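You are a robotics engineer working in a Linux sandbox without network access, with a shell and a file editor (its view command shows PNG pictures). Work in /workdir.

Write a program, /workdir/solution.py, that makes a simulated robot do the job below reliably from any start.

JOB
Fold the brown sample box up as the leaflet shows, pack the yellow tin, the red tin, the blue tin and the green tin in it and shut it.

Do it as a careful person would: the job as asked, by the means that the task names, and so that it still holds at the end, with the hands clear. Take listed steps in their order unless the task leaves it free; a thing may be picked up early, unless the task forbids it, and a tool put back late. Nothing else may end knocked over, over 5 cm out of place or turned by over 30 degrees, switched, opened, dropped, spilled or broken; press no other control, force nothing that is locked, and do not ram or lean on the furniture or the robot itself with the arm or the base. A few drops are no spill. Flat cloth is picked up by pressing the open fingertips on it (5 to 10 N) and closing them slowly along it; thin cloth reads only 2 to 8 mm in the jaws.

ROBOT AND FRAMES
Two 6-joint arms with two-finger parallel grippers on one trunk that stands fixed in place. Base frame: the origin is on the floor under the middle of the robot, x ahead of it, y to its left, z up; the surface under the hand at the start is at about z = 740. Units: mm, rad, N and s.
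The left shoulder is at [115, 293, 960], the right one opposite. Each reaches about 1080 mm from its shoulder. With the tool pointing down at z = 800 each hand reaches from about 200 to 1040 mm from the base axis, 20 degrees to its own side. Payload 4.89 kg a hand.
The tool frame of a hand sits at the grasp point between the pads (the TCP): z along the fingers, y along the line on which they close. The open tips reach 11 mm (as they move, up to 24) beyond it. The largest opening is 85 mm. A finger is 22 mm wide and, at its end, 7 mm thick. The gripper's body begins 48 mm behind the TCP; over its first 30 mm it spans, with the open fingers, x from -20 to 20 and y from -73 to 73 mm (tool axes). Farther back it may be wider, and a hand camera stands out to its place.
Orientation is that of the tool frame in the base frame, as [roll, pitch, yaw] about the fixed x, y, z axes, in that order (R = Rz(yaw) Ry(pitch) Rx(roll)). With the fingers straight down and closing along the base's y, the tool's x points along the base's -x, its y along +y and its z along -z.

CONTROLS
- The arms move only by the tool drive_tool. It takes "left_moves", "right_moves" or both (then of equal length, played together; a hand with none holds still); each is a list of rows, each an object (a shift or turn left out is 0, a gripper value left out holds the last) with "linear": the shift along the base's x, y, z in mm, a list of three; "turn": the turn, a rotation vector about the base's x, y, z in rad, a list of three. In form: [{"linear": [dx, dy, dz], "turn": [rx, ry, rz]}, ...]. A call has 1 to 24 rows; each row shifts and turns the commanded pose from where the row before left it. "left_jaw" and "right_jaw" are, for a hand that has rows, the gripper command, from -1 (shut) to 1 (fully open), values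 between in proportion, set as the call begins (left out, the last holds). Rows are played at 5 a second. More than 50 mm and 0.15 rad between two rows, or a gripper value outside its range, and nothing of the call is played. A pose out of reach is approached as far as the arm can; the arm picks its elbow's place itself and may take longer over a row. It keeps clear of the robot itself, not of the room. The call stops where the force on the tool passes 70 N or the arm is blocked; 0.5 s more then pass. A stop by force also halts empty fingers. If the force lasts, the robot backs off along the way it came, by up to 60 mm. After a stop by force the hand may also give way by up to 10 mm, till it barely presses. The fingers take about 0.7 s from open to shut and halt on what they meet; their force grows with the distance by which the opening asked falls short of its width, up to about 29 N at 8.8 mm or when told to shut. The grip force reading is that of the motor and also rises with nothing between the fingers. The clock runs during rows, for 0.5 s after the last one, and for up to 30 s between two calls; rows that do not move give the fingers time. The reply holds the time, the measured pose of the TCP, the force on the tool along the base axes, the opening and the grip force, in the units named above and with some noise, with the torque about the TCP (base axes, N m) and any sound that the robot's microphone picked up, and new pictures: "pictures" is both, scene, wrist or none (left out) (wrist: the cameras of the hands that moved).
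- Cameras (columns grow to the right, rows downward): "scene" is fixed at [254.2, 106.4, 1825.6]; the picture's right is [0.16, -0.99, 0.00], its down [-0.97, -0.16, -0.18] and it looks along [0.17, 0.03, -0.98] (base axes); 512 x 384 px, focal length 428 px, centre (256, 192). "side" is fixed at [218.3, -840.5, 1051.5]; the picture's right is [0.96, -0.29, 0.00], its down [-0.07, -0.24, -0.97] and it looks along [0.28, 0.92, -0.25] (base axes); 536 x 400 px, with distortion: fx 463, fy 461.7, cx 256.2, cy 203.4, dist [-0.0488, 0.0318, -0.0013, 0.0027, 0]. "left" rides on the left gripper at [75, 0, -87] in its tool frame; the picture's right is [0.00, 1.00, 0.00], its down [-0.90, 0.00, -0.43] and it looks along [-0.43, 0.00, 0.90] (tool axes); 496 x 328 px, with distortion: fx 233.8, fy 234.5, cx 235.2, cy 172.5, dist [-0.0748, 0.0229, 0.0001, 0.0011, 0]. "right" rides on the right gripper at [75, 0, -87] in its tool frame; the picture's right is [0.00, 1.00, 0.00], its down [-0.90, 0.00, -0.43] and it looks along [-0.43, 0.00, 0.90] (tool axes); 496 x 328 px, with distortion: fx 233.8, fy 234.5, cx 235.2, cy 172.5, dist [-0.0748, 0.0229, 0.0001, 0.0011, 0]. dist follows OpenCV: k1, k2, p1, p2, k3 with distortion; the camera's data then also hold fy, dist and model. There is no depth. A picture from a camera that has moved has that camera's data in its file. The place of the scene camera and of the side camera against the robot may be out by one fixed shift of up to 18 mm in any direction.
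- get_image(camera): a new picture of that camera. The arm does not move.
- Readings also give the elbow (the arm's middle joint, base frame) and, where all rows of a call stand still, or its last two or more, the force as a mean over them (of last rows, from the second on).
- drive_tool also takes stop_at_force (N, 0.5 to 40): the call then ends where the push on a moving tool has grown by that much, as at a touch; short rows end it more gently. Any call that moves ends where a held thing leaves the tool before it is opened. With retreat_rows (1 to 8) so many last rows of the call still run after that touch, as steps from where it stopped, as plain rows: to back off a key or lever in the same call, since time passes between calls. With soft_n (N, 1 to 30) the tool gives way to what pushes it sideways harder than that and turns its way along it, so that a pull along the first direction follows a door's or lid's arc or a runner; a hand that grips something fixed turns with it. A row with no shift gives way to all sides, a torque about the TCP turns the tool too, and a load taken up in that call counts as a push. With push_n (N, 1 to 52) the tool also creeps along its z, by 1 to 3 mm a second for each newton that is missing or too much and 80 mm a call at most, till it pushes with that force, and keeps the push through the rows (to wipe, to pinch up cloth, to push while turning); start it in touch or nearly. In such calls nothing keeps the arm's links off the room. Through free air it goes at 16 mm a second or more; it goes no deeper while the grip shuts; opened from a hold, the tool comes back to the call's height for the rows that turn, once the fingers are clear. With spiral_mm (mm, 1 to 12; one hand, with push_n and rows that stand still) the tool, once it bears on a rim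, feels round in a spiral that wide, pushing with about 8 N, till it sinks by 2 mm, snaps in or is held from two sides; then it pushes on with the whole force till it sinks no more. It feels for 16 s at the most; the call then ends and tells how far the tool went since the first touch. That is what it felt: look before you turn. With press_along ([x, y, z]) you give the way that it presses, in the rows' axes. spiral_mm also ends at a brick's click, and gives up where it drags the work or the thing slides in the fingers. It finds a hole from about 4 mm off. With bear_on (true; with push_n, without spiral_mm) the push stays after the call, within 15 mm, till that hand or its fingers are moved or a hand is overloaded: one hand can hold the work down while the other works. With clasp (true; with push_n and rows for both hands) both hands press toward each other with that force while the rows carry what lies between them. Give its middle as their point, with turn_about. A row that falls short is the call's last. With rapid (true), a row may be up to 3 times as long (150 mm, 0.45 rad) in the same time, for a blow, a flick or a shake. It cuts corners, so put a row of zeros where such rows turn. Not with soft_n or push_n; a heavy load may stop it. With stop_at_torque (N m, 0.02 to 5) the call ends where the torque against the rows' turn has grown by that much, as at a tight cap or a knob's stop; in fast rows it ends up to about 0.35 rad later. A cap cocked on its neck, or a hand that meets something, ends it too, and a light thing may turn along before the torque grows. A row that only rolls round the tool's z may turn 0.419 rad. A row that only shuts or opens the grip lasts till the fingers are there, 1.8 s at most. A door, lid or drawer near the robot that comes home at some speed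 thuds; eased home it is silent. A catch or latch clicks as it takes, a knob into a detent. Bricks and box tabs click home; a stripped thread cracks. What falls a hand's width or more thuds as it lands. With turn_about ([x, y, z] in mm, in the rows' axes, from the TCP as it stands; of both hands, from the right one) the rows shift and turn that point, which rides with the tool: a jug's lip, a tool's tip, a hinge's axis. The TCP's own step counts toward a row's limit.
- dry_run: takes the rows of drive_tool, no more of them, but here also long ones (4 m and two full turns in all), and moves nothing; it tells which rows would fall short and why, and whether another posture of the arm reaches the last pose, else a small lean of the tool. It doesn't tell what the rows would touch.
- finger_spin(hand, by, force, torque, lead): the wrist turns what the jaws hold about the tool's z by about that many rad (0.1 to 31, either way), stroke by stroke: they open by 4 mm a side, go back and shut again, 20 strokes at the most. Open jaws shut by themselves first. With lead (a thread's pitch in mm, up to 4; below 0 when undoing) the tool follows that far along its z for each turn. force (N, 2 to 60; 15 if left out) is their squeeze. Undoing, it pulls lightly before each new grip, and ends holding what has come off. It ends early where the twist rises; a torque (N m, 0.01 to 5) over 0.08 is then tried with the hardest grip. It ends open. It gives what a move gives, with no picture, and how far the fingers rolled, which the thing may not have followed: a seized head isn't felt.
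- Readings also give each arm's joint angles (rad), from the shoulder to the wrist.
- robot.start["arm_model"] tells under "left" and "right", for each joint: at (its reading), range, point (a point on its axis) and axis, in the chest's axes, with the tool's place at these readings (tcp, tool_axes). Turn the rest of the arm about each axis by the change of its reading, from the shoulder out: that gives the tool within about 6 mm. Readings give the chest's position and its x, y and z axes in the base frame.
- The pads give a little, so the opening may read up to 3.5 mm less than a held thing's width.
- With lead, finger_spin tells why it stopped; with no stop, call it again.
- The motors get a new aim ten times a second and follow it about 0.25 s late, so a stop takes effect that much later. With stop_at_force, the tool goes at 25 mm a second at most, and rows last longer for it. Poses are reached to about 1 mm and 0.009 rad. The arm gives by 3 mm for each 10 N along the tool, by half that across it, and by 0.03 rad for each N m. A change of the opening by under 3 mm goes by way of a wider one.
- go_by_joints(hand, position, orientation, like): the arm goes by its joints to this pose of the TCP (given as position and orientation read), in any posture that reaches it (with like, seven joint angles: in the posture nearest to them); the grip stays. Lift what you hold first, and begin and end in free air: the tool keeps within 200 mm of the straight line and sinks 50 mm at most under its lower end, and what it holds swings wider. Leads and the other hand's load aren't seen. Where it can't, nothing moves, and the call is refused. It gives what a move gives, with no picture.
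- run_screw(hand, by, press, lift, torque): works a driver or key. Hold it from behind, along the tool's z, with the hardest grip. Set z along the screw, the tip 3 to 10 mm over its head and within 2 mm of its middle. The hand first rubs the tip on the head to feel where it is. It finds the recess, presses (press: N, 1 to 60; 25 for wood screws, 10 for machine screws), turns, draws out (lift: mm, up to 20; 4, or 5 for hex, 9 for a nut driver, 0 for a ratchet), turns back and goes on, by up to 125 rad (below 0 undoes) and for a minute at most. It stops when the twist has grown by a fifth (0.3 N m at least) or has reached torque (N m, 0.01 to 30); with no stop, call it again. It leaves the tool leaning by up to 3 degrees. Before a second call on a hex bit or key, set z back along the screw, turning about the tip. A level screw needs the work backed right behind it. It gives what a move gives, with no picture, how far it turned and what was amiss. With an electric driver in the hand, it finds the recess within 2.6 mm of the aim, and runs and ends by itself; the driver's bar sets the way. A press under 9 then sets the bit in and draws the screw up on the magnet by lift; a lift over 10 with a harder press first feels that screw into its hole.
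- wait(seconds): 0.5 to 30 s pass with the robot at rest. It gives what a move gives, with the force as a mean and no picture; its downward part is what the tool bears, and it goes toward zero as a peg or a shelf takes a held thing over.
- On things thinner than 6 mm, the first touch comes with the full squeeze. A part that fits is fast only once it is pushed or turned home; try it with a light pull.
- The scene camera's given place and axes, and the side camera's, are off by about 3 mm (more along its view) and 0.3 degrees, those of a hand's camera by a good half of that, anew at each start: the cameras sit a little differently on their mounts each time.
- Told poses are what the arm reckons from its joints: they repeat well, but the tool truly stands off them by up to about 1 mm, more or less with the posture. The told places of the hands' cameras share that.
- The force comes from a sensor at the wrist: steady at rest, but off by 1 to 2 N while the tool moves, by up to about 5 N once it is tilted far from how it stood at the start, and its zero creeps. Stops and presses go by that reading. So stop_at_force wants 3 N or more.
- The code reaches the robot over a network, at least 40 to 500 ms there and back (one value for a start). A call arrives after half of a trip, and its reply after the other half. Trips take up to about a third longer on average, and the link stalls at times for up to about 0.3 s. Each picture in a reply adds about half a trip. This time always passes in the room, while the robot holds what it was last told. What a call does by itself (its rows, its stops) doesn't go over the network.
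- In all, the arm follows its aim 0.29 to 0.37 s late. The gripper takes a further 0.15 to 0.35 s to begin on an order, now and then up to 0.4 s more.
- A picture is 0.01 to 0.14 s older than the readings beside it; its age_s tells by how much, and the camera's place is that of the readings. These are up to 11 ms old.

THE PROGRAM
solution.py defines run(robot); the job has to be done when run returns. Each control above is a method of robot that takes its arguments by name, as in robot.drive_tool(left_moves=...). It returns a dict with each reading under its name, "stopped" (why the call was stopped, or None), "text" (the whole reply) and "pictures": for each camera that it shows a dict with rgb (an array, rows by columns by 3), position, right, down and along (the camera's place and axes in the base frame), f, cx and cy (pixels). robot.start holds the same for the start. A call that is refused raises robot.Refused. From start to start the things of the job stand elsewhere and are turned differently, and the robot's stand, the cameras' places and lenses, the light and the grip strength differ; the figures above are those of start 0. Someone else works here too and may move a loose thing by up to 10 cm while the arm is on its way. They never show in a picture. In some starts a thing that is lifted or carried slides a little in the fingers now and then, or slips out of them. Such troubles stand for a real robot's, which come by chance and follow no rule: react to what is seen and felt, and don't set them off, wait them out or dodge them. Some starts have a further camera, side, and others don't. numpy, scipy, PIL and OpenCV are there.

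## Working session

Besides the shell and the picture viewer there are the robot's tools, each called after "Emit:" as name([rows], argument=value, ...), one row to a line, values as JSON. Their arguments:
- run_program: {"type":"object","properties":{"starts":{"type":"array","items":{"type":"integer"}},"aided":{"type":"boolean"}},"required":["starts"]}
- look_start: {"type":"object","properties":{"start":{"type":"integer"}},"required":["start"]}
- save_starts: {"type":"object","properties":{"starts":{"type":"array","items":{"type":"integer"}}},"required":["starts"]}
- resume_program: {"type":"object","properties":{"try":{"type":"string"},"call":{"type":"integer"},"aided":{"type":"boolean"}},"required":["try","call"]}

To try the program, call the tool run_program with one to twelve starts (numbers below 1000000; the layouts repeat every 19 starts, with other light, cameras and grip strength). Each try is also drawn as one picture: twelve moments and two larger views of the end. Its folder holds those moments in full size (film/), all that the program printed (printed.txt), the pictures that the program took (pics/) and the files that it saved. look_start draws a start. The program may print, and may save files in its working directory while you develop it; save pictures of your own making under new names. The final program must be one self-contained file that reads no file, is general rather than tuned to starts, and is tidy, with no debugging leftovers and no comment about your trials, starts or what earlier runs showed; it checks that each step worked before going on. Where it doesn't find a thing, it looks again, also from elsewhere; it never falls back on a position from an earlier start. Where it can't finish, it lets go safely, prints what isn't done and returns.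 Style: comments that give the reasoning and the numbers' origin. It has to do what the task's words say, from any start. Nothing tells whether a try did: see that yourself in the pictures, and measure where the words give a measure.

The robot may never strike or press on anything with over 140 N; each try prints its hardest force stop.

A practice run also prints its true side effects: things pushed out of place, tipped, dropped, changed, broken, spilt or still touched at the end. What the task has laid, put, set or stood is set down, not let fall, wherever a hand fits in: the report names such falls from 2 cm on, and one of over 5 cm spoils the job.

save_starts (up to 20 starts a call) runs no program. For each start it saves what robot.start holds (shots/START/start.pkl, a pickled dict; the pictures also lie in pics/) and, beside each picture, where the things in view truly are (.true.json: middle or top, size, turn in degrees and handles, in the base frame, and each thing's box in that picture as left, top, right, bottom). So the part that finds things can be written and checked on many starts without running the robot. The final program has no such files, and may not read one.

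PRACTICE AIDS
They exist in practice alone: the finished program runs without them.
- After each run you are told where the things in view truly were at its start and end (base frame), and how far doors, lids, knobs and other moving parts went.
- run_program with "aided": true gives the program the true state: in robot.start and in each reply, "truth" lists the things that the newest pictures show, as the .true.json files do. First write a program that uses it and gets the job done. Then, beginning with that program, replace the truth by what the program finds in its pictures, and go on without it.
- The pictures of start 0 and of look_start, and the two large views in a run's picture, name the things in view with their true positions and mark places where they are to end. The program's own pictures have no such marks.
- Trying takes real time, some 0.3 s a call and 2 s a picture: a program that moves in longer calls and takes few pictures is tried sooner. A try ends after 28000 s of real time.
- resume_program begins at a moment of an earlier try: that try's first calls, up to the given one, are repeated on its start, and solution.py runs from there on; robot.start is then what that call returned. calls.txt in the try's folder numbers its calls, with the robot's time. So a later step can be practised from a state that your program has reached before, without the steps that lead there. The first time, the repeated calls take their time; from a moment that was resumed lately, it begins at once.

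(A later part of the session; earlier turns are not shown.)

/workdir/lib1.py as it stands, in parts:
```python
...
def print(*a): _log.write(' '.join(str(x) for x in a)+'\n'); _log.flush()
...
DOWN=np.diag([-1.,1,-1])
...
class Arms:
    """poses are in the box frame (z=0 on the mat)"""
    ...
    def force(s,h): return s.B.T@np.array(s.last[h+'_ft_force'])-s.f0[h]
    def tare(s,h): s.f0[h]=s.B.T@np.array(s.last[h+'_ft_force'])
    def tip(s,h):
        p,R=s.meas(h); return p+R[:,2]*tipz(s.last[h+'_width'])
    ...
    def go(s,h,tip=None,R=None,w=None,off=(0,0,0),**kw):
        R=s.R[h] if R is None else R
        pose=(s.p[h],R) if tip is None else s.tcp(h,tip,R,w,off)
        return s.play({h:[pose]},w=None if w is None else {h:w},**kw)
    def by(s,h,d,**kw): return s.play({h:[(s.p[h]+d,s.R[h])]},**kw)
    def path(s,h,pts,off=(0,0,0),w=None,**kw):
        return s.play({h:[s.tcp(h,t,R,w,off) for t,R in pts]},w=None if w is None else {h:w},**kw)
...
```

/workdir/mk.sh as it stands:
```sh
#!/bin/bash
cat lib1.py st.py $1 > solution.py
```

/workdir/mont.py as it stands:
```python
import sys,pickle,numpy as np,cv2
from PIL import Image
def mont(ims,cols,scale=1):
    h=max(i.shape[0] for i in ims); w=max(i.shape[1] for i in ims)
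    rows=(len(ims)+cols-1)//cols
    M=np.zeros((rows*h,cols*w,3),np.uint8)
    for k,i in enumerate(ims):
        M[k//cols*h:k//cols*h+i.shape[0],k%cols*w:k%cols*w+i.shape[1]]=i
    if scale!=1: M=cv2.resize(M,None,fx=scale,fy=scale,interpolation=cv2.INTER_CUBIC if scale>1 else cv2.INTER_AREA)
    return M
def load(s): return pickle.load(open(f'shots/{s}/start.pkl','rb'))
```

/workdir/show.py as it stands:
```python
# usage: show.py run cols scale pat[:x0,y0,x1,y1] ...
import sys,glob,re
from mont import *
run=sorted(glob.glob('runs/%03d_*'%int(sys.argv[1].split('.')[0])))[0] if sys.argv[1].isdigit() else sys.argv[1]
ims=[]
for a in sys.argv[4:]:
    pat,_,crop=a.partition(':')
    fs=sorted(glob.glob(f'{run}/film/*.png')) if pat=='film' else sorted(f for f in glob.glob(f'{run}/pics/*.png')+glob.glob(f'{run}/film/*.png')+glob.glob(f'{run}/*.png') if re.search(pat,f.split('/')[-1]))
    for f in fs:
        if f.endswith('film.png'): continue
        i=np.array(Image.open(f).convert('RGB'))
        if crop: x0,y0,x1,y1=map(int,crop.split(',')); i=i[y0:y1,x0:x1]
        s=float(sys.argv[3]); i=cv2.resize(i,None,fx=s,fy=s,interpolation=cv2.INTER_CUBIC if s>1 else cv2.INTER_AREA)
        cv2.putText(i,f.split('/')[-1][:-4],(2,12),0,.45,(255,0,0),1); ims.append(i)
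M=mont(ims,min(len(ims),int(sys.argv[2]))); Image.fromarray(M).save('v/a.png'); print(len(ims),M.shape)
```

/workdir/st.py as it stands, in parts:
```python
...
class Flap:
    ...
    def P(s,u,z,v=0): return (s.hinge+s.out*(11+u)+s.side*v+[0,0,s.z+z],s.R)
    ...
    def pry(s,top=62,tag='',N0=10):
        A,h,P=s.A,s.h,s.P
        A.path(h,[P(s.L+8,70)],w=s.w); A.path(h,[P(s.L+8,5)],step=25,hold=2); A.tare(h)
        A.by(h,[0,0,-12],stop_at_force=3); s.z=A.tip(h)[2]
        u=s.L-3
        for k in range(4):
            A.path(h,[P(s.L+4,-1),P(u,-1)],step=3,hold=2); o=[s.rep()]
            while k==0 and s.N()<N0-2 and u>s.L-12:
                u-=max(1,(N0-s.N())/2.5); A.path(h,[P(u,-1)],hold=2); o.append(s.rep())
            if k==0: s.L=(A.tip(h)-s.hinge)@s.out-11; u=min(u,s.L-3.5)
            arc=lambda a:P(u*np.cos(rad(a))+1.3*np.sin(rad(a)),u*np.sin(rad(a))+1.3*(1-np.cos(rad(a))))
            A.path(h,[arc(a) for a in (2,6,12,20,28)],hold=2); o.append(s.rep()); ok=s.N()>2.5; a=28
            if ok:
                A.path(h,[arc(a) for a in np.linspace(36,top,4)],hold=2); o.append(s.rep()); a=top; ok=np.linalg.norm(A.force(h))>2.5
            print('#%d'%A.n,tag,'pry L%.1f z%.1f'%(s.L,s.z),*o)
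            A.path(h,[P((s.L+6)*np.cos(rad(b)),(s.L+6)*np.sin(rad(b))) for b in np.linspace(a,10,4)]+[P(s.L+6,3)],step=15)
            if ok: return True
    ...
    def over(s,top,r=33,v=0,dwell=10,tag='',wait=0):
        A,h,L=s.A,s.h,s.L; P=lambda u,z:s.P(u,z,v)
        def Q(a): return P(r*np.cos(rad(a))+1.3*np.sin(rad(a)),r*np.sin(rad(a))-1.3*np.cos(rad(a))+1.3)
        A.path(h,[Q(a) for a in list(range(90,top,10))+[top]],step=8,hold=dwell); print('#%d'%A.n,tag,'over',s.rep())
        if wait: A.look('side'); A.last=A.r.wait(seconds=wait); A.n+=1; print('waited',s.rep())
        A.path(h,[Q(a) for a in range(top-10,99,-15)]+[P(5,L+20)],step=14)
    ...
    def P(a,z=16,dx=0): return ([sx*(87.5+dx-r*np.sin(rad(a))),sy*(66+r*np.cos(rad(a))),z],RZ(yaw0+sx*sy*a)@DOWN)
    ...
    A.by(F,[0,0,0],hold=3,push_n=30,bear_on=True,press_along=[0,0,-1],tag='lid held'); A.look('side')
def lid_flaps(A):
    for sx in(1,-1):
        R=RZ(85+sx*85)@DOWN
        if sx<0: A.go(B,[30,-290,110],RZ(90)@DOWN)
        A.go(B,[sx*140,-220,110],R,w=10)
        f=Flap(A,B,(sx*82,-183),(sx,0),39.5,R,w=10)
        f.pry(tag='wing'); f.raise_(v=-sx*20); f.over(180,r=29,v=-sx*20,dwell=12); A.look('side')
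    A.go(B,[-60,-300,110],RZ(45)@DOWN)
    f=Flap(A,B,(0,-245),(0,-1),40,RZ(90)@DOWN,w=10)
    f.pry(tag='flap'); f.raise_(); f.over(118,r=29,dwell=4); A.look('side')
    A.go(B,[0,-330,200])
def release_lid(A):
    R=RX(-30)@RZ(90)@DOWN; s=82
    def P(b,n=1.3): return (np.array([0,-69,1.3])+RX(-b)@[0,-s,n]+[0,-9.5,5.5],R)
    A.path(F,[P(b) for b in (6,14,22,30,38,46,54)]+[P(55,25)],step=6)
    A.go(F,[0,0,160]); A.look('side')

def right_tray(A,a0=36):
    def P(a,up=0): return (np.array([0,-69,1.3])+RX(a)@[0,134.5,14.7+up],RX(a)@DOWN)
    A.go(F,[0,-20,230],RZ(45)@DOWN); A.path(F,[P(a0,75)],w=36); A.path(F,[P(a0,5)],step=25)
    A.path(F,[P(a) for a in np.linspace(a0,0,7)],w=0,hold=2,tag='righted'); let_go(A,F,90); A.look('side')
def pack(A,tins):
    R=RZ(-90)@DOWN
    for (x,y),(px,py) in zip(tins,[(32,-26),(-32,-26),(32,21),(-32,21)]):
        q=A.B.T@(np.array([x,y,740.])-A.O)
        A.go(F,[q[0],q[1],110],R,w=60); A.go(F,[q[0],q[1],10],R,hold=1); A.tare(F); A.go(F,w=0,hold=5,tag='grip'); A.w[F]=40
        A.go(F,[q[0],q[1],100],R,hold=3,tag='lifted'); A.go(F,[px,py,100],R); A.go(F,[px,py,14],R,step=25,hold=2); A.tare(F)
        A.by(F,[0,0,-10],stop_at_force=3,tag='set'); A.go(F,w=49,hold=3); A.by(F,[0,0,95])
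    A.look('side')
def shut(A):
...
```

Emit:
resume_program(try="025_start0", call=190)

```text
start 0: the program ran to its end; ended at 430 s after 36 calls; force stops 4, the hardest at 70 N; side effects: sample box lid is still touched; picture: runs/026_start0/film.png
truly, at the start (base frame, mm): brown sample box middle [468.0, -100.0, 741.0], turned 173.0 degrees; yellow tin middle [343.0, 262.0, 754.0], turned -122.0 degrees; brown sample box inside top [468.0, -101.0, 743.0], turned 173.0 degrees; red tin middle [413.0, 264.0, 754.0], turned -108.0 degrees; blue tin middle [478.0, 234.0, 754.0], turned -94.0 degrees; green tin middle [548.0, 235.0, 754.0], turned -80.0 degrees; brown sample box left front ear middle [590.0, -19.0, 741.0], turned to -0.0 degrees (shut 90.0, open 0.0); brown sample box front wall middle [480.0, -7.0, 741.0], turned to -0.0 degrees (shut 90.0, open 0.0); brown sample box wall top middle [483.0, 20.0, 741.0], turned to -0.0 degrees (shut 90.0, open 0.0); brown sample box left side middle [578.0, -113.0, 741.0], turned to 0.0 degrees (shut 90.0, open 0.0); brown sample box inner wall middle [487.0, 47.0, 741.0], turned to 0.0 degrees (shut 90.0, open 0.0); sample box leaflet middle [805.0, -105.0, 873.0], turned -83.0 degrees; brown sample box left back ear middle [566.0, -205.0, 741.0], turned to 0.0 degrees (shut 90.0, open 0.0); brown sample box right front ear middle [370.0, 9.0, 741.0], turned to -0.0 degrees (shut 90.0, open 0.0); brown sample box back wall middle [457.0, -192.0, 741.0], turned to -0.0 degrees (shut 90.0, open 0.0); brown sample box right side middle [358.0, -86.0, 741.0], turned to 0.0 degrees (shut 90.0, open 0.0)
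truly, at the end (base frame, mm): brown sample box middle [481.0, -65.0, 782.0], turned -180.0 degrees; yellow tin middle [343.0, 262.0, 754.0], turned -122.0 degrees; brown sample box inside top [481.0, -67.0, 782.0], turned -180.0 degrees; blue tin middle [478.0, 234.0, 754.0], turned -94.0 degrees; green tin middle [548.0, 235.0, 754.0], turned -80.0 degrees; brown sample box lid middle [483.0, -233.0, 742.0], turned to -0.0 degrees (shut 90.0, open 0.0); brown sample box back wall middle [482.0, -145.0, 741.0], turned to 35.9 degrees (shut 90.0, open 0.0); brown sample box right lid wing middle [383.0, -237.0, 742.0], turned to 0.8 degrees (shut 90.0, open 0.0); brown sample box right back ear middle [422.0, -134.0, 763.0], turned to 87.4 degrees (shut 90.0, open 0.0); brown sample box left back ear middle [541.0, -133.0, 762.0], turned to 87.2 degrees (shut 90.0, open 0.0); brown sample box left lid wing middle [562.0, -235.0, 759.0], turned to 97.3 degrees (shut 90.0, open 0.0); brown sample box right side middle [395.0, -80.0, 802.0], turned to 89.0 degrees (shut 90.0, open 0.0); brown sample box lid flap middle [483.0, -316.0, 742.0], turned to 0.1 degrees (shut 90.0, open 0.0); brown sample box left side middle [568.0, -78.0, 802.0], turned to 89.9 degrees (shut 90.0, open 0.0); brown sample box wall top middle [481.0, -40.0, 860.0], turned to 85.5 degrees (shut 90.0, open 0.0); brown sample box inner wall middle [481.0, -29.0, 839.0], turned to 93.6 degrees (shut 90.0, open 0.0)
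truly, parts that move: brown sample box left front ear turns from 90 (shut) to 0 (open) degrees: -0 at the start, -0 to -0 on the way, -0 at the end; brown sample box front wall turns from 90 (shut) to 0 (open) degrees: -0 at the start, -0 to -0 on the way, -0 at the end; brown sample box wall top turns from 90 (shut) to 0 (open) degrees: -0 at the start, -0 to 85.5 on the way, 85.5 at the end; brown sample box left side turns from 90 (shut) to 0 (open) degrees: 0 at the start, 0 to 90 on the way, 89.9 at the end; brown sample box inner wall turns from 90 (shut) to 0 (open) degrees: 0 at the start, 0 to 93.6 on the way, 93.6 at the end; brown sample box left back ear turns from 90 (shut) to 0 (open) degrees: 0 at the start, 0 to 87.3 on the way, 87.2 at the end; brown sample box right front ear turns from 90 (shut) to 0 (open) degrees: -0 at the start, -0 to -0 on the way, -0 at the end; brown sample box back wall turns from 90 (shut) to 0 (open) degrees: -0 at the start, -0 to 36 on the way, 35.9 at the end
```

```bash
cd /workdir && ./lg | cut -c1-700
```

```text
runs/026_start0
['right_position: [339.6, -233.5, 768.9]', 'right_orientation: [-3.142, 0.0, -3.142]', 'right_ft_force: [0.7, 0.2, -0.2]', 'right_moment: [-0.02, 0.1, 0.0]', 'right_joint angles: [0.178, 0.173, 0.0, 2.616, 2.789, 1.571, 0.178]']
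['right_position: [348.2, -232.9, 764.2]', 'right_orientation: [3.141, -0.005, 3.141]', 'right_ft_force: [-7.9, 0.0, 7.8]', 'right_moment: [-0.01, 0.14, 0.03]', 'right_joint angles: [0.175, 0.206, 0.0, 2.594, 2.794, 1.569, 0.173]']
['right_position: [348.7, -232.9, 764.3]', 'right_orientation: [-3.142, -0.019, -3.14]', 'right_ft_force: [-19.0, -1.7, 11.0]', 'right_moment: [0.0, 0.44, 0.0]', 'right_joint angles: [0.173, 0.206, 0.0, 2.585, 2.772, 1.567, 0.171]']
#11 t398 slide 0 | r tip [-156.3 -182.8 0.2] F [-0.1 -0.1 0.4] w10.2 o[0 1 3] STOP row 4 (right hand): passed its limit 
#16 t403 slide 8 | r tip [-160. -182.9 1.] F [0.9 0.1 0.6] w10.2 o[1 -1 1] STOP row 3 (right hand): passed its limit 
#21 t409 slide 0 | r tip [-144.8 -259.2 1.3] F [-3.3 0.6 -0.9] w10.9 o[1 -2 0] STOP row 3 (right hand): passed its limit 
#22 t409 | r tip [-143.4 -259.5 0.9] F [0.6 0. 1.1] w10.2 o[0 0 5] STOP row 1 (right hand): passed its limit 
["right hand out of reach, approached as far as the arm can: row 2 (row 2: the arm would meet the robot's body; short by 6.0 mm and 0.0 rad)"]
#23 t410 | r tip [-186.6 -233.4 17.1] F [0.7 0.1 -0.1] w10.2 o[2 -1 0] STOP reach 
["right hand out of reach, approached as far as the arm can: row 1 (row 1: the arm would meet the robot's body; short by 8.0 mm and 0.0 rad)"]
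#24 t412 | r tip [-187.2 -232.8 17.3] F [0.6 -0.2 -0.3] w10.2 o[2 -1 0] STOP reach 
#26 t417 slide 0 | r tip [-176.1 -233.1 16.7] F [0.3 0. 0.1] w10.2 o[2 0 1] 
#31 t423 slide 8 | r tip [-176. -232.1 20.2] F [0.4 -0.6 -0.1] w10.2 o[2 -1 0] 
#36 t430 slide 0 | r tip [-135.8 -122.9 19.9] F [0.6 0. 0.1] w10.2 o[2 -1 0] 
```

```bash
cd /workdir && cat > e5.py <<'E'
def run(robot):
    A=Arms(robot,(0,0),0)
    A.go(B,[500,-430,80],DOWN,w=10)
    for x in (560,500,450,410,380):
        A.go(B,[x,-430,6],DOWN,hold=1); A.tare(B); A.by(B,[0,0,-12],stop_at_force=3); z=A.tip(B)[2]
        o=[]
        for d,dz in((1,-1),(-1,-1),(1,-2),(-1,-2),(1,0.3)):
            A.go(B,[x-d*6,-430,z+3],DOWN); A.go(B,[x-d*6,-430,z+dz],DOWN); z0=A.tip(B)[2]-z
            A.go(B,[x+d*6,-430,z+dz],DOWN,step=3,hold=1)
            o.append('%+d/%.1f: z%.1f>%.1f F%s %s'%(d,dz,z0,A.tip(B)[2]-z,A.force(B)[[0,2]],'STOP' if A.last['stopped'] else ''))
        A.by(B,[0,0,8]); print(x,'z%.1f'%z,*o)
E
./mk.sh e5.py
```

```text
(no output)
```

Emit:
run_program(starts=[0,19])

```text
start 0: the program ran to its end; ended at 114 s after 91 calls; force stops 7, the hardest at 70 N; side effects: none; picture: runs/027_start0/film.png
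truly, at the start (base frame, mm): brown sample box middle [468.0, -100.0, 741.0], turned 173.0 degrees; yellow tin middle [343.0, 262.0, 754.0], turned -122.0 degrees; brown sample box inside top [468.0, -101.0, 743.0], turned 173.0 degrees; red tin middle [413.0, 264.0, 754.0], turned -108.0 degrees; blue tin middle [478.0, 234.0, 754.0], turned -94.0 degrees; green tin middle [548.0, 235.0, 754.0], turned -80.0 degrees; brown sample box left front ear middle [590.0, -19.0, 741.0], turned to -0.0 degrees (shut 90.0, open 0.0); brown sample box front wall middle [480.0, -7.0, 741.0], turned to -0.0 degrees (shut 90.0, open 0.0); brown sample box wall top middle [483.0, 20.0, 741.0], turned to -0.0 degrees (shut 90.0, open 0.0); brown sample box left side middle [578.0, -113.0, 741.0], turned to 0.0 degrees (shut 90.0, open 0.0); brown sample box inner wall middle [487.0, 47.0, 741.0], turned to 0.0 degrees (shut 90.0, open 0.0); sample box leaflet middle [805.0, -105.0, 873.0], turned -83.0 degrees; brown sample box left back ear middle [566.0, -205.0, 741.0], turned to 0.0 degrees (shut 90.0, open 0.0); brown sample box right front ear middle [370.0, 9.0, 741.0], turned to -0.0 degrees (shut 90.0, open 0.0); brown sample box back wall middle [457.0, -192.0, 741.0], turned to -0.0 degrees (shut 90.0, open 0.0); brown sample box right side middle [358.0, -86.0, 741.0], turned to 0.0 degrees (shut 90.0, open 0.0)
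truly, at the end (base frame, mm): brown sample box middle [468.0, -100.0, 741.0], turned 173.0 degrees; yellow tin middle [343.0, 262.0, 754.0], turned -122.0 degrees; brown sample box inside top [468.0, -101.0, 743.0], turned 173.0 degrees; red tin middle [413.0, 264.0, 754.0], turned -108.0 degrees; blue tin middle [478.0, 234.0, 754.0], turned -94.0 degrees; green tin middle [548.0, 235.0, 754.0], turned -80.0 degrees; brown sample box lid flap middle [435.0, -362.0, 741.0], turned to 0.0 degrees (shut 90.0, open 0.0); brown sample box lid middle [445.0, -279.0, 741.0], turned to 0.0 degrees (shut 90.0, open 0.0); brown sample box right lid wing middle [346.0, -270.0, 741.0], turned to 0.0 degrees (shut 90.0, open 0.0); brown sample box left lid wing middle [544.0, -295.0, 741.0], turned to 0.0 degrees (shut 90.0, open 0.0); brown sample box back wall middle [457.0, -192.0, 741.0], turned to -0.0 degrees (shut 90.0, open 0.0); brown sample box right back ear middle [347.0, -178.0, 741.0], turned to 0.0 degrees (shut 90.0, open 0.0); brown sample box left back ear middle [566.0, -205.0, 741.0], turned to 0.0 degrees (shut 90.0, open 0.0); blue sieve middle [535.0, -677.0, 755.0], turned -120.0 degrees; yellow t-shirt middle [711.0, -480.0, 775.0], its own corners (two of the hem, then the upper outer ends) [[792.0, -485.0, 742.0], [716.0, -503.0, 741.0], [695.0, -382.0, 741.0], [772.0, -553.0, 743.0]], the middle of its top edge [619.0, -427.0, 742.0], 17% lying open; brown sample box right side middle [358.0, -86.0, 741.0], turned to 0.0 degrees (shut 90.0, open 0.0)
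truly, parts that move: brown sample box left front ear turns from 90 (shut) to 0 (open) degrees: -0 at the start, -0 to -0 on the way, -0 at the end; brown sample box front wall turns from 90 (shut) to 0 (open) degrees: -0 at the start, -0 to -0 on the way, -0 at the end; brown sample box wall top turns from 90 (shut) to 0 (open) degrees: -0 at the start, -0 to -0 on the way, -0 at the end; brown sample box left side turns from 90 (shut) to 0 (open) degrees: 0 at the start, 0 to 0 on the way, 0 at the end; brown sample box inner wall turns from 90 (shut) to 0 (open) degrees: 0 at the start, 0 to 0 on the way, 0 at the end; brown sample box left back ear turns from 90 (shut) to 0 (open) degrees: 0 at the start, 0 to 0 on the way, 0 at the end; brown sample box right front ear turns from 90 (shut) to 0 (open) degrees: -0 at the start, -0 to -0 on the way, -0 at the end; brown sample box back wall turns from 90 (shut) to 0 (open) degrees: -0 at the start, -0 to -0 on the way, -0 at the end

start 19: the program ran to its end; ended at 123 s after 91 calls; force stops 7, the hardest at 70 N; side effects: none; picture: runs/027_start19/film.png
truly, at the start (base frame, mm): brown sample box middle [468.0, -100.0, 741.0], turned 173.0 degrees; yellow tin middle [343.0, 262.0, 754.0], turned -122.0 degrees; brown sample box inside top [468.0, -101.0, 743.0], turned 173.0 degrees; red tin middle [413.0, 264.0, 754.0], turned -108.0 degrees; blue tin middle [478.0, 234.0, 754.0], turned -94.0 degrees; green tin middle [548.0, 235.0, 754.0], turned -80.0 degrees; sample box leaflet middle [805.0, -105.0, 873.0], turned -83.0 degrees; brown sample box left side middle [578.0, -113.0, 741.0], turned to 0.0 degrees (shut 90.0, open 0.0); brown sample box left front ear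 middle [590.0, -19.0, 741.0], turned to -0.0 degrees (shut 90.0, open 0.0); brown sample box left back ear middle [566.0, -205.0, 741.0], turned to 0.0 degrees (shut 90.0, open 0.0); brown sample box front wall middle [480.0, -7.0, 741.0], turned to -0.0 degrees (shut 90.0, open 0.0); brown sample box wall top middle [483.0, 20.0, 741.0], turned to -0.0 degrees (shut 90.0, open 0.0); brown sample box inner wall middle [487.0, 47.0, 741.0], turned to 0.0 degrees (shut 90.0, open 0.0); brown sample box back wall middle [457.0, -192.0, 741.0], turned to -0.0 degrees (shut 90.0, open 0.0); brown sample box left lid wing middle [544.0, -295.0, 741.0], turned to 0.0 degrees (shut 90.0, open 0.0); brown sample box right side middle [358.0, -86.0, 741.0], turned to 0.0 degrees (shut 90.0, open 0.0)
truly, at the end (base frame, mm): brown sample box middle [468.0, -100.0, 741.0], turned 173.0 degrees; yellow tin middle [343.0, 262.0, 754.0], turned -122.0 degrees; brown sample box inside top [468.0, -101.0, 743.0], turned 173.0 degrees; red tin middle [413.0, 264.0, 754.0], turned -108.0 degrees; blue tin middle [478.0, 234.0, 754.0], turned -94.0 degrees; green tin middle [548.0, 235.0, 754.0], turned -80.0 degrees; brown sample box lid flap middle [435.0, -362.0, 741.0], turned to 0.0 degrees (shut 90.0, open 0.0); brown sample box lid middle [445.0, -279.0, 741.0], turned to 0.0 degrees (shut 90.0, open 0.0); brown sample box right lid wing middle [346.0, -270.0, 741.0], turned to 0.0 degrees (shut 90.0, open 0.0); brown sample box left lid wing middle [544.0, -295.0, 741.0], turned to 0.0 degrees (shut 90.0, open 0.0); brown sample box back wall middle [457.0, -192.0, 741.0], turned to -0.0 degrees (shut 90.0, open 0.0); brown sample box right back ear middle [347.0, -178.0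, 741.0], turned to 0.0 degrees (shut 90.0, open 0.0); brown sample box left back ear middle [566.0, -205.0, 741.0], turned to 0.0 degrees (shut 90.0, open 0.0); blue sieve middle [535.0, -677.0, 755.0], turned -120.0 degrees; yellow t-shirt middle [711.0, -480.0, 775.0], its own corners (two of the hem, then the upper outer ends) [[792.0, -485.0, 742.0], [716.0, -503.0, 741.0], [695.0, -382.0, 741.0], [772.0, -553.0, 743.0]], the middle of its top edge [619.0, -427.0, 742.0], 17% lying open; brown sample box right side middle [358.0, -86.0, 741.0], turned to 0.0 degrees (shut 90.0, open 0.0)
truly, parts that move: brown sample box left side turns from 90 (shut) to 0 (open) degrees: 0 at the start, 0 to 0 on the way, 0 at the end; brown sample box left front ear turns from 90 (shut) to 0 (open) degrees: -0 at the start, -0 to -0 on the way, -0 at the end; brown sample box left back ear turns from 90 (shut) to 0 (open) degrees: 0 at the start, 0 to 0 on the way, 0 at the end; brown sample box front wall turns from 90 (shut) to 0 (open) degrees: -0 at the start, -0 to -0 on the way, -0 at the end; brown sample box wall top turns from 90 (shut) to 0 (open) degrees: -0 at the start, -0 to -0 on the way, -0 at the end; brown sample box inner wall turns from 90 (shut) to 0 (open) degrees: 0 at the start, 0 to 0 on the way, 0 at the end; brown sample box back wall turns from 90 (shut) to 0 (open) degrees: -0 at the start, -0 to -0 on the way, -0 at the end; brown sample box left lid wing turns from 90 (shut) to 0 (open) degrees: 0 at the start, 0 to 0 on the way, 0 at the end
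```

```bash
cd /workdir; for d in $(ls -d runs/* | tail -2); do echo $d; cat $d/log.txt | grep -v '^#' | sed 's/  */ /g; s/\[ /[/g; s/ \]/]/g'; ls -l --time-style=full-iso $d | tail -5; done
```

```text
runs/027_start0
560 z0.4 +1/-1.0: z-0.0>-0.1 F[-1.7 2.2] -1/-1.0: z-0.0>-0.2 F[1.8 2.7] +1/-2.0: z-0.0>-0.1 F[-3.9 6.5] -1/-2.0: z-0.1>-0.1 F[3.5 4.5] +1/0.3: z-0.3>-0.0 F[0.2 -0.6] 
500 z0.5 +1/-1.0: z-0.3>-0.2 F[-2.1 3.7] -1/-1.0: z-0.1>-0.2 F[2.1 3.6] +1/-2.0: z-0.2>-0.1 F[-4.4 7.1] -1/-2.0: z-0.2>-0.4 F[2.9 6.] +1/0.3: z-0.1>0.0 F[-0.3 0.] 
450 z0.1 +1/-1.0: z0.3>0.3 F[-1.4 4.] -1/-1.0: z0.1>0.4 F[1.2 3.1] +1/-2.0: z0.3>0.1 F[-5.3 9.8] -1/-2.0: z0.4>0.2 F[4.4 7.6] +1/0.3: z0.2>0.2 F[-0.4 0.1] 
410 z0.2 +1/-1.0: z0.1>0.7 F[-1.5 0.7] STOP -1/-1.0: z0.2>0.2 F[2.1 4.9] +1/-2.0: z0.1>0.3 F[-0.7 -0.6] STOP -1/-2.0: z-0.2>0.1 F[2.2 4.8] +1/0.3: z0.0>0.3 F[-0.7 0.1] 
380 z0.4 +1/-1.0: z-0.2>-0.0 F[0.7 1.5] STOP -1/-1.0: z-0.0>-0.0 F[0.4 0.1] +1/-2.0: z0.1>-0.0 F[-1.6 11.7] -1/-2.0: z-0.2>-0.0 F[3.9 5.9] +1/0.3: z0.9>0.9 F[0.4 0.7] 
-rw-r--r-- 1 agent agent 1309321 1970-01-01 00:00:00.000000000 +0000 film.png
-rw-r--r-- 1 agent agent    1558 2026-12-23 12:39:59.791645530 +0000 log.txt
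drwxr-xr-x 2 agent agent    4096 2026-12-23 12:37:14.799652939 +0000 pics
-rw-r--r-- 1 agent agent       0 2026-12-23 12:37:14.775515469 +0000 printed.txt
-rw-r--r-- 1 agent agent   15996 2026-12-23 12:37:14.165776251 +0000 solution.py
runs/027_start19
560 z0.3 +1/-1.0: z-0.0>0.1 F[-1.4 3.5] -1/-1.0: z-0.0>-0.1 F[2.8 3.5] +1/-2.0: z0.1>0.0 F[-2.9 6.3] -1/-2.0: z0.1>-0.1 F[3.7 6.2] +1/0.3: z0.2>0.3 F[0.8 0.2] 
500 z0.4 +1/-1.0: z0.0>-0.2 F[-2. 3.1] -1/-1.0: z0.0>-0.2 F[1.9 3.7] +1/-2.0: z-0.1>-0.2 F[-4.9 7.9] -1/-2.0: z0.0>-0.1 F[3.3 5.8] +1/0.3: z-0.1>0.3 F[-1.5 -0.1] 
450 z0.3 +1/-1.0: z-0.0>-0.2 F[-1.8 3.9] -1/-1.0: z0.0>0.0 F[1.9 2.4] +1/-2.0: z-0.1>-0.0 F[1.3 0.5] STOP -1/-2.0: z-0.1>0.1 F[4.3 4.] +1/0.3: z0.2>0.4 F[-0.3 0.1] 
410 z0.3 +1/-1.0: z-0.2>-0.1 F[-1.8 3.] STOP -1/-1.0: z0.0>0.0 F[2. 3.4] +1/-2.0: z0.0>0.0 F[0.2 0.5] STOP -1/-2.0: z0.0>0.2 F[3.2 5.7] +1/0.3: z-0.0>0.1 F[0.1 0.6] 
380 z0.3 +1/-1.0: z0.2>-0.1 F[-0.6 2.] STOP -1/-1.0: z-0.2>0.1 F[2.1 3.6] +1/-2.0: z-0.1>0.2 F[-0.4 1.5] STOP -1/-2.0: z-0.1>0.0 F[3.3 5.8] +1/0.3: z0.5>0.5 F[-1.3 0.6] 
-rw-r--r-- 1 agent agent 1230469 1970-01-01 00:00:00.000000000 +0000 film.png
-rw-r--r-- 1 agent agent    1553 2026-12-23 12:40:10.403645053 +0000 log.txt
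drwxr-xr-x 2 agent agent    4096 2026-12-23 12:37:14.273551297 +0000 pics
-rw-r--r-- 1 agent agent       0 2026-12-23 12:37:14.241453391 +0000 printed.txt
-rw-r--r-- 1 agent agent   15996 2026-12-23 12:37:13.602247399 +0000 solution.py
```

```bash
cd /workdir
python - <<'E'
s=open('st.py').read()
s=s.replace("A.path(h,[P(s.L+4,-1),P(u,-1)],step=3,hold=2)","A.path(h,[P(s.L+4,.1),P(u,.1)],step=3,hold=2)").replace("A.path(h,[P(u,-1)],hold=2)","A.path(h,[P(u,.1)],hold=2)")
s=s.replace("def lid_flaps(A):\n    for sx in(1,-1):","def lid_flaps(A,sxs=(1,-1)):\n    for sx in sxs:")
s=s.replace("stop_at_force=3,tag='set'","stop_at_force=5,tag='set'")
open('st.py','w').write(s)
E
cat > e5.py <<'E'
def run(robot):
    A=Arms(robot,(480,-50),0); A.w[F]=30; A.w[B]=10
    lid_flaps(A,(-1,)); release_lid(A); right_tray(A)
    pack(A,[(343,262),(413,264),(478,234),(548,235)])
    shut(A)
E
./mk.sh e5.py
```

```text
(no output)
```

Emit:
resume_program(try="025_start0", call=186, aided=true)

```text
start 0: the program ran to its end; ended at 615 s after 127 calls; force stops 4, the hardest at 92 N; side effects: none; picture: runs/028_start0/film.png
truly, at the start (base frame, mm): brown sample box middle [468.0, -100.0, 741.0], turned 173.0 degrees; yellow tin middle [343.0, 262.0, 754.0], turned -122.0 degrees; brown sample box inside top [468.0, -101.0, 743.0], turned 173.0 degrees; red tin middle [413.0, 264.0, 754.0], turned -108.0 degrees; blue tin middle [478.0, 234.0, 754.0], turned -94.0 degrees; green tin middle [548.0, 235.0, 754.0], turned -80.0 degrees; brown sample box left front ear middle [590.0, -19.0, 741.0], turned to -0.0 degrees (shut 90.0, open 0.0); brown sample box front wall middle [480.0, -7.0, 741.0], turned to -0.0 degrees (shut 90.0, open 0.0);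 brown sample box wall top middle [483.0, 20.0, 741.0], turned to -0.0 degrees (shut 90.0, open 0.0); brown sample box left side middle [578.0, -113.0, 741.0], turned to 0.0 degrees (shut 90.0, open 0.0); brown sample box inner wall middle [487.0, 47.0, 741.0], turned to 0.0 degrees (shut 90.0, open 0.0); sample box leaflet middle [805.0, -105.0, 873.0], turned -83.0 degrees; brown sample box left back ear middle [566.0, -205.0, 741.0], turned to 0.0 degrees (shut 90.0, open 0.0); brown sample box right front ear middle [370.0, 9.0, 741.0], turned to -0.0 degrees (shut 90.0, open 0.0); brown sample box back wall middle [457.0, -192.0, 741.0], turned to -0.0 degrees (shut 90.0, open 0.0); brown sample box right side middle [358.0, -86.0, 741.0], turned to 0.0 degrees (shut 90.0, open 0.0)
truly, at the end (base frame, mm): brown sample box middle [491.0, 162.0, 741.0], turned 180.0 degrees; yellow tin middle [506.0, 140.0, 753.0], turned -121.0 degrees; brown sample box inside top [491.0, 160.0, 743.0], turned 180.0 degrees; red tin middle [439.0, 142.0, 753.0], turned -108.0 degrees; blue tin middle [510.0, 185.0, 753.0], turned -95.0 degrees; green tin middle [448.0, 186.0, 753.0], turned -81.0 degrees; brown sample box lid flap middle [490.0, -92.0, 797.0], turned to 8.6 degrees (shut 90.0, open 0.0); brown sample box lid middle [490.0, -10.0, 779.0], turned to -22.9 degrees (shut 90.0, open 0.0); brown sample box left lid wing middle [570.0, -10.0, 797.0], turned to 97.2 degrees (shut 90.0, open 0.0); brown sample box back wall middle [490.0, 73.0, 755.0], turned to 33.3 degrees (shut 90.0, open 0.0); brown sample box right back ear middle [431.0, 96.0, 766.0], turned to 88.1 degrees (shut 90.0, open 0.0); brown sample box right lid wing middle [390.0, -13.0, 780.0],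 turned to 0.7 degrees (shut 90.0, open 0.0); brown sample box left back ear middle [550.0, 95.0, 766.0], turned to 87.9 degrees (shut 90.0, open 0.0); brown sample box right side middle [404.0, 162.0, 766.0], turned to 89.6 degrees (shut 90.0, open 0.0); brown sample box left side middle [578.0, 161.0, 766.0], turned to 89.6 degrees (shut 90.0, open 0.0); brown sample box wall top middle [491.0, 228.0, 789.0], turned to 92.8 degrees (shut 90.0, open 0.0)
truly, parts that move: brown sample box left front ear turns from 90 (shut) to 0 (open) degrees: -0 at the start, -0 to -0 on the way, -0 at the end; brown sample box front wall turns from 90 (shut) to 0 (open) degrees: -0 at the start, -0 to 90.5 on the way, 89.4 at the end; brown sample box wall top turns from 90 (shut) to 0 (open) degrees: -0 at the start, -0 to 95 on the way, 92.8 at the end; brown sample box left side turns from 90 (shut) to 0 (open) degrees: 0 at the start, 0 to 90 on the way, 89.6 at the end; brown sample box inner wall turns from 90 (shut) to 0 (open) degrees: 0 at the start, 0 to 93.6 on the way, 86.3 at the end; brown sample box left back ear turns from 90 (shut) to 0 (open) degrees: 0 at the start, 0 to 87.9 on the way, 87.9 at the end; brown sample box right front ear turns from 90 (shut) to 0 (open) degrees: -0 at the start, -0 to -0 on the way, -0 at the end; brown sample box back wall turns from 90 (shut) to 0 (open) degrees: -0 at the start, -0 to 90.7 on the way, 33.3 at the end
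```

```bash
cd /workdir && ./lg | cut -c1-300; python show.py 28 4 1.5 'side:130,100,440,340'
```

```text
runs/028_start0
#11 wing pry L26.1 z0.8 u37.0 z-0.6 N2.9 Fz1.0; u33.7 z-0.4 N2.7 Fz0.7; u31.3 z-0.5 N3.9 Fz0.8; u29.3 z-0.5 N3.4 Fz1.1; u26.1 z-0.7 N4.5 Fz1.1; u20.5 z10.0 N0.2 Fz-0.9;
#14 wing pry L26.1 z0.8 u23.5 z-0.2 N0.4 Fz-0.4; u21.2 z10.9 N0.2 Fz-0.8;
#17 wing pry L26.1 z0.8 u23.7 z0.1 N0.5 Fz-0.4; u21.6 z11.1 N-0.2 Fz-0.8;
#20 wing pry L26.1 z0.8 u23.7 z0.2 N0.5 Fz-0.7; u21.5 z11.2 N0.1 Fz-0.5;
#22 raised u13.8 z13.4 N0.2 Fz-0.5;
#23 over u-28.6 z3.5 N0.2 Fz-0.7;
 T: box [12. -13. 42.] dyaw 2 tilt 36; BW 36 Rbe 87 Lbe 87 Lw 97 Rs 89 Ls 90 WT 86 IW 94
#34 flap pry L26.6 z0.3 u37.6 z0.1 N1.1 Fz0.5; u33.5 z0.1 N0.3 Fz-0.1; u29.4 z0.5 N0.8 Fz-0.3; u26.6 z0.5 N0.8 Fz0.0; u21.5 z10.7 N0.3 Fz-0.3;
#37 flap pry L26.6 z0.3 u23.6 z0.1 N0.3 Fz0.2; u21.4 z10.8 N0.0 Fz-0.5;
#40 flap pry L26.6 z0.3 u24.0 z0.1 N-0.3 Fz-0.4; u21.7 z11.0 N-0.4 Fz-0.1;
#43 flap pry L26.6 z0.3 u23.7 z-0.0 N0.0 Fz0.1; u21.8 z11.2 N-0.1 Fz-0.1;
#45 raised u14.4 z12.2 N0.2 Fz0.0;
#46 over u-11.8 z27.2 N-0.2 Fz-0.1;
 T: box [18. 4. 42.] dyaw 0 tilt 36; Fl 1 BW 36 Rbe 87 Lw 97 Rs 89 Ls 90 WT 86 IW 94 FW 89
 T: box [18. 4. 42.] dyaw 0 tilt 36; WT 86 FW 89 IW 94 Rs 89 Ls 90 Rbe 87 Lbe 87 BW 36 Fl 1
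#56 t489 righted | l tip [1.7 59. 51.2] F [0.6 -1.1 5.3] w0.0 o[0 0 0] STOP row 9 (left hand): passed its limit a 
 T: box [20. -8. 2.] dyaw 0 tilt 0; WT 95 FW 89 IW 84 Fl 1 Rs 90 Ls 90 Rbe 87 BW 34 Lid -2 Lw 97
#62 t500 grip | l tip [-138.7 311.4 7.8] F [-0.2 0.5 -0.6] w40.0 o[0 0 0] 
#63 t502 lifted | l tip [-138.4 311.4 101.1] F [0.3 0.5 -0.4] w40.0 o[0 0 0] 
#66 t508 set | l tip [31. -26.7 7.] F [0. 0. 0.4] w40.0 o[0 0 -1] STOP row 1 (left hand): changed by as much 
#71 t518 grip | l tip [-67.7 314.7 6.6] F [0. -0.1 0.3] w40.0 o[0 0 0] 
#72 t520 lifted | l tip [-67.7 314.8 100.1] F [-0.1 1. -0.4] w40.0 o[0 0 -1] 
#75 t525 set | l tip [-32.3 -25.9 11.5] F [0.9 0. -0.4] w40.0 o[0 0 0] STOP row 1 (left hand): changed by as much 
#80 t535 grip | l tip [-2.1 284. 6.7] F [0. -0.3 0.5] w40.0 o[0 0 0] 
#81 t537 lifted | l tip [-1.6 284.1 100.7] F [0.3 0.2 0.3] w40.0 o[0 0 0] 
#84 t542 set | l tip [32.6 20.9 5.9] F [-0.4 -0.8 0.9] w40.0 o[0 0 0] STOP row 1 (left hand): changed by as much 
#89 t552 grip | l tip [68.1 284.7 6.5] F [-0.7 0.3 0.5] w39.7 o[-1 0 0] 
#90 t554 lifted | l tip [68. 284.9 100.6] F [0.1 0.7 -0.7] w39.7 o[0 0 0] 
#93 t559 set | l tip [-31.9 20.8 8.] F [0.6 0.8 -0.4] w39.7 o[0 0 0] STOP row 1 (left hand): changed by as much 
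 T: box [9. -7. 1.] dyaw 1 tilt 0; WT 95 Rs 90 IW 84 FW 89 Rbe 87 Fl 1 Ls 90 BW 34 Lid -2 Lw 97
#102 t578 bw up | r tip [2.7 -131.1 113.2] F [-0.7 -3.3 7.6] w85.1 o[-1 2 4] STOP row 19 (right hand): passed its limit 
 T: box [11. -7. 1.] dyaw 1 tilt 0; WT 93 Lid -28 FW 90 IW 86 Fl -59 Lw 97 BW 91 Rs 90 Rbe 93 Ls 90
#104 t580 lid 38 | r tip [5.5 -116.8 118.4] F [0.5 -2. 6.4] w85.1 o[-1 1 4] STOP row 5 (right hand): passed its limit 
 T: box [12. -5. 1.] dyaw 1 tilt 0; WT 93 Lid -22 FW 90 IW 86 Fl -66 Lw 97 BW 91 Rs 90 Rbe 95 Ls 90
#108 t585 lid 25 | r tip [-0.5 -37. 54.4] F [-1.1 -0.4 1.3] w85.1 o[0 -1 0] 
 T: box [11. 191. 1.] dyaw 0 tilt 0; Fl 14 BW 44 Rbe 88 Lid -18 Rs 90 Lw 97 Ls 90 WT 93 IW 86 FW 89
#110 t589 tuck | l tip [0.6 43.3 77.2] F [0.1 0.2 -0.3] w60.2 o[-1 0 1] 
 T: box [11. 191. 1.] dyaw 0 tilt 0; Lid -18 Fl 14 BW 44 Lw 97 Rbe 88 Rs 90 Ls 90 WT 93 IW 86 FW 89
#112 t591 lid 13 | r tip [-0.5 -33. 47.3] F [-0.5 -2.4 3.2] w85.1 | l tip [1.3 47.6 75.3] F [0. -0.5 -0.1] w60.2 
 T: box [11. 205. 1.] dyaw 0 tilt 0; Fl 37 Lid -19 BW 39 Lw 97 Rbe 88 Rs 90 Ls 90 WT 93 IW 86 FW 89
#115 t595 lid 0 | r tip [-0.9 -28.2 37.4] F [-0.4 0. 0.1] w85.1 o[0 0 -1] 
 T: box [11. 212. 1.] dyaw 0 tilt 0; Fl 9 Lid -23 BW 33 Rbe 88 Lw 97 Rs 90 Ls 90 WT 93 IW 86 FW 89
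#119 t599 press | l tip [0.8 39.5 49.8] F [-0.5 0.3 0.] w60.2 o[0 0 0] 
 T: box [11. 212. 1.] dyaw 0 tilt 0; Fl 9 Lid -23 BW 33 Lw 97 Rbe 88 Rs 90 Ls 90 IW 86 WT 93 FW 89
 T: box [11. 212. 1.] dyaw 0 tilt 0; Lid -23 Fl 9 BW 33 Lw 97 Rbe 88 Lbe 88 Rs 90 Ls 90 IW 86 WT 93 FW 89
 T: box [11. 212. 1.] dyaw 0 tilt 0; Fl 9 Lid -23 Lw 97 BW 33 Rbe 88 Lbe 88 Rs 90 Ls 90 WT 93 IW 86
 T: box [11. 212. 1.] dyaw 0 tilt 0; Fl 9 Lid -23 Lw 97 BW 33 Rbe 88 Lbe 88 Rs 90 Ls 90 WT 93 IW 86
16 (1440, 1860, 3)
```

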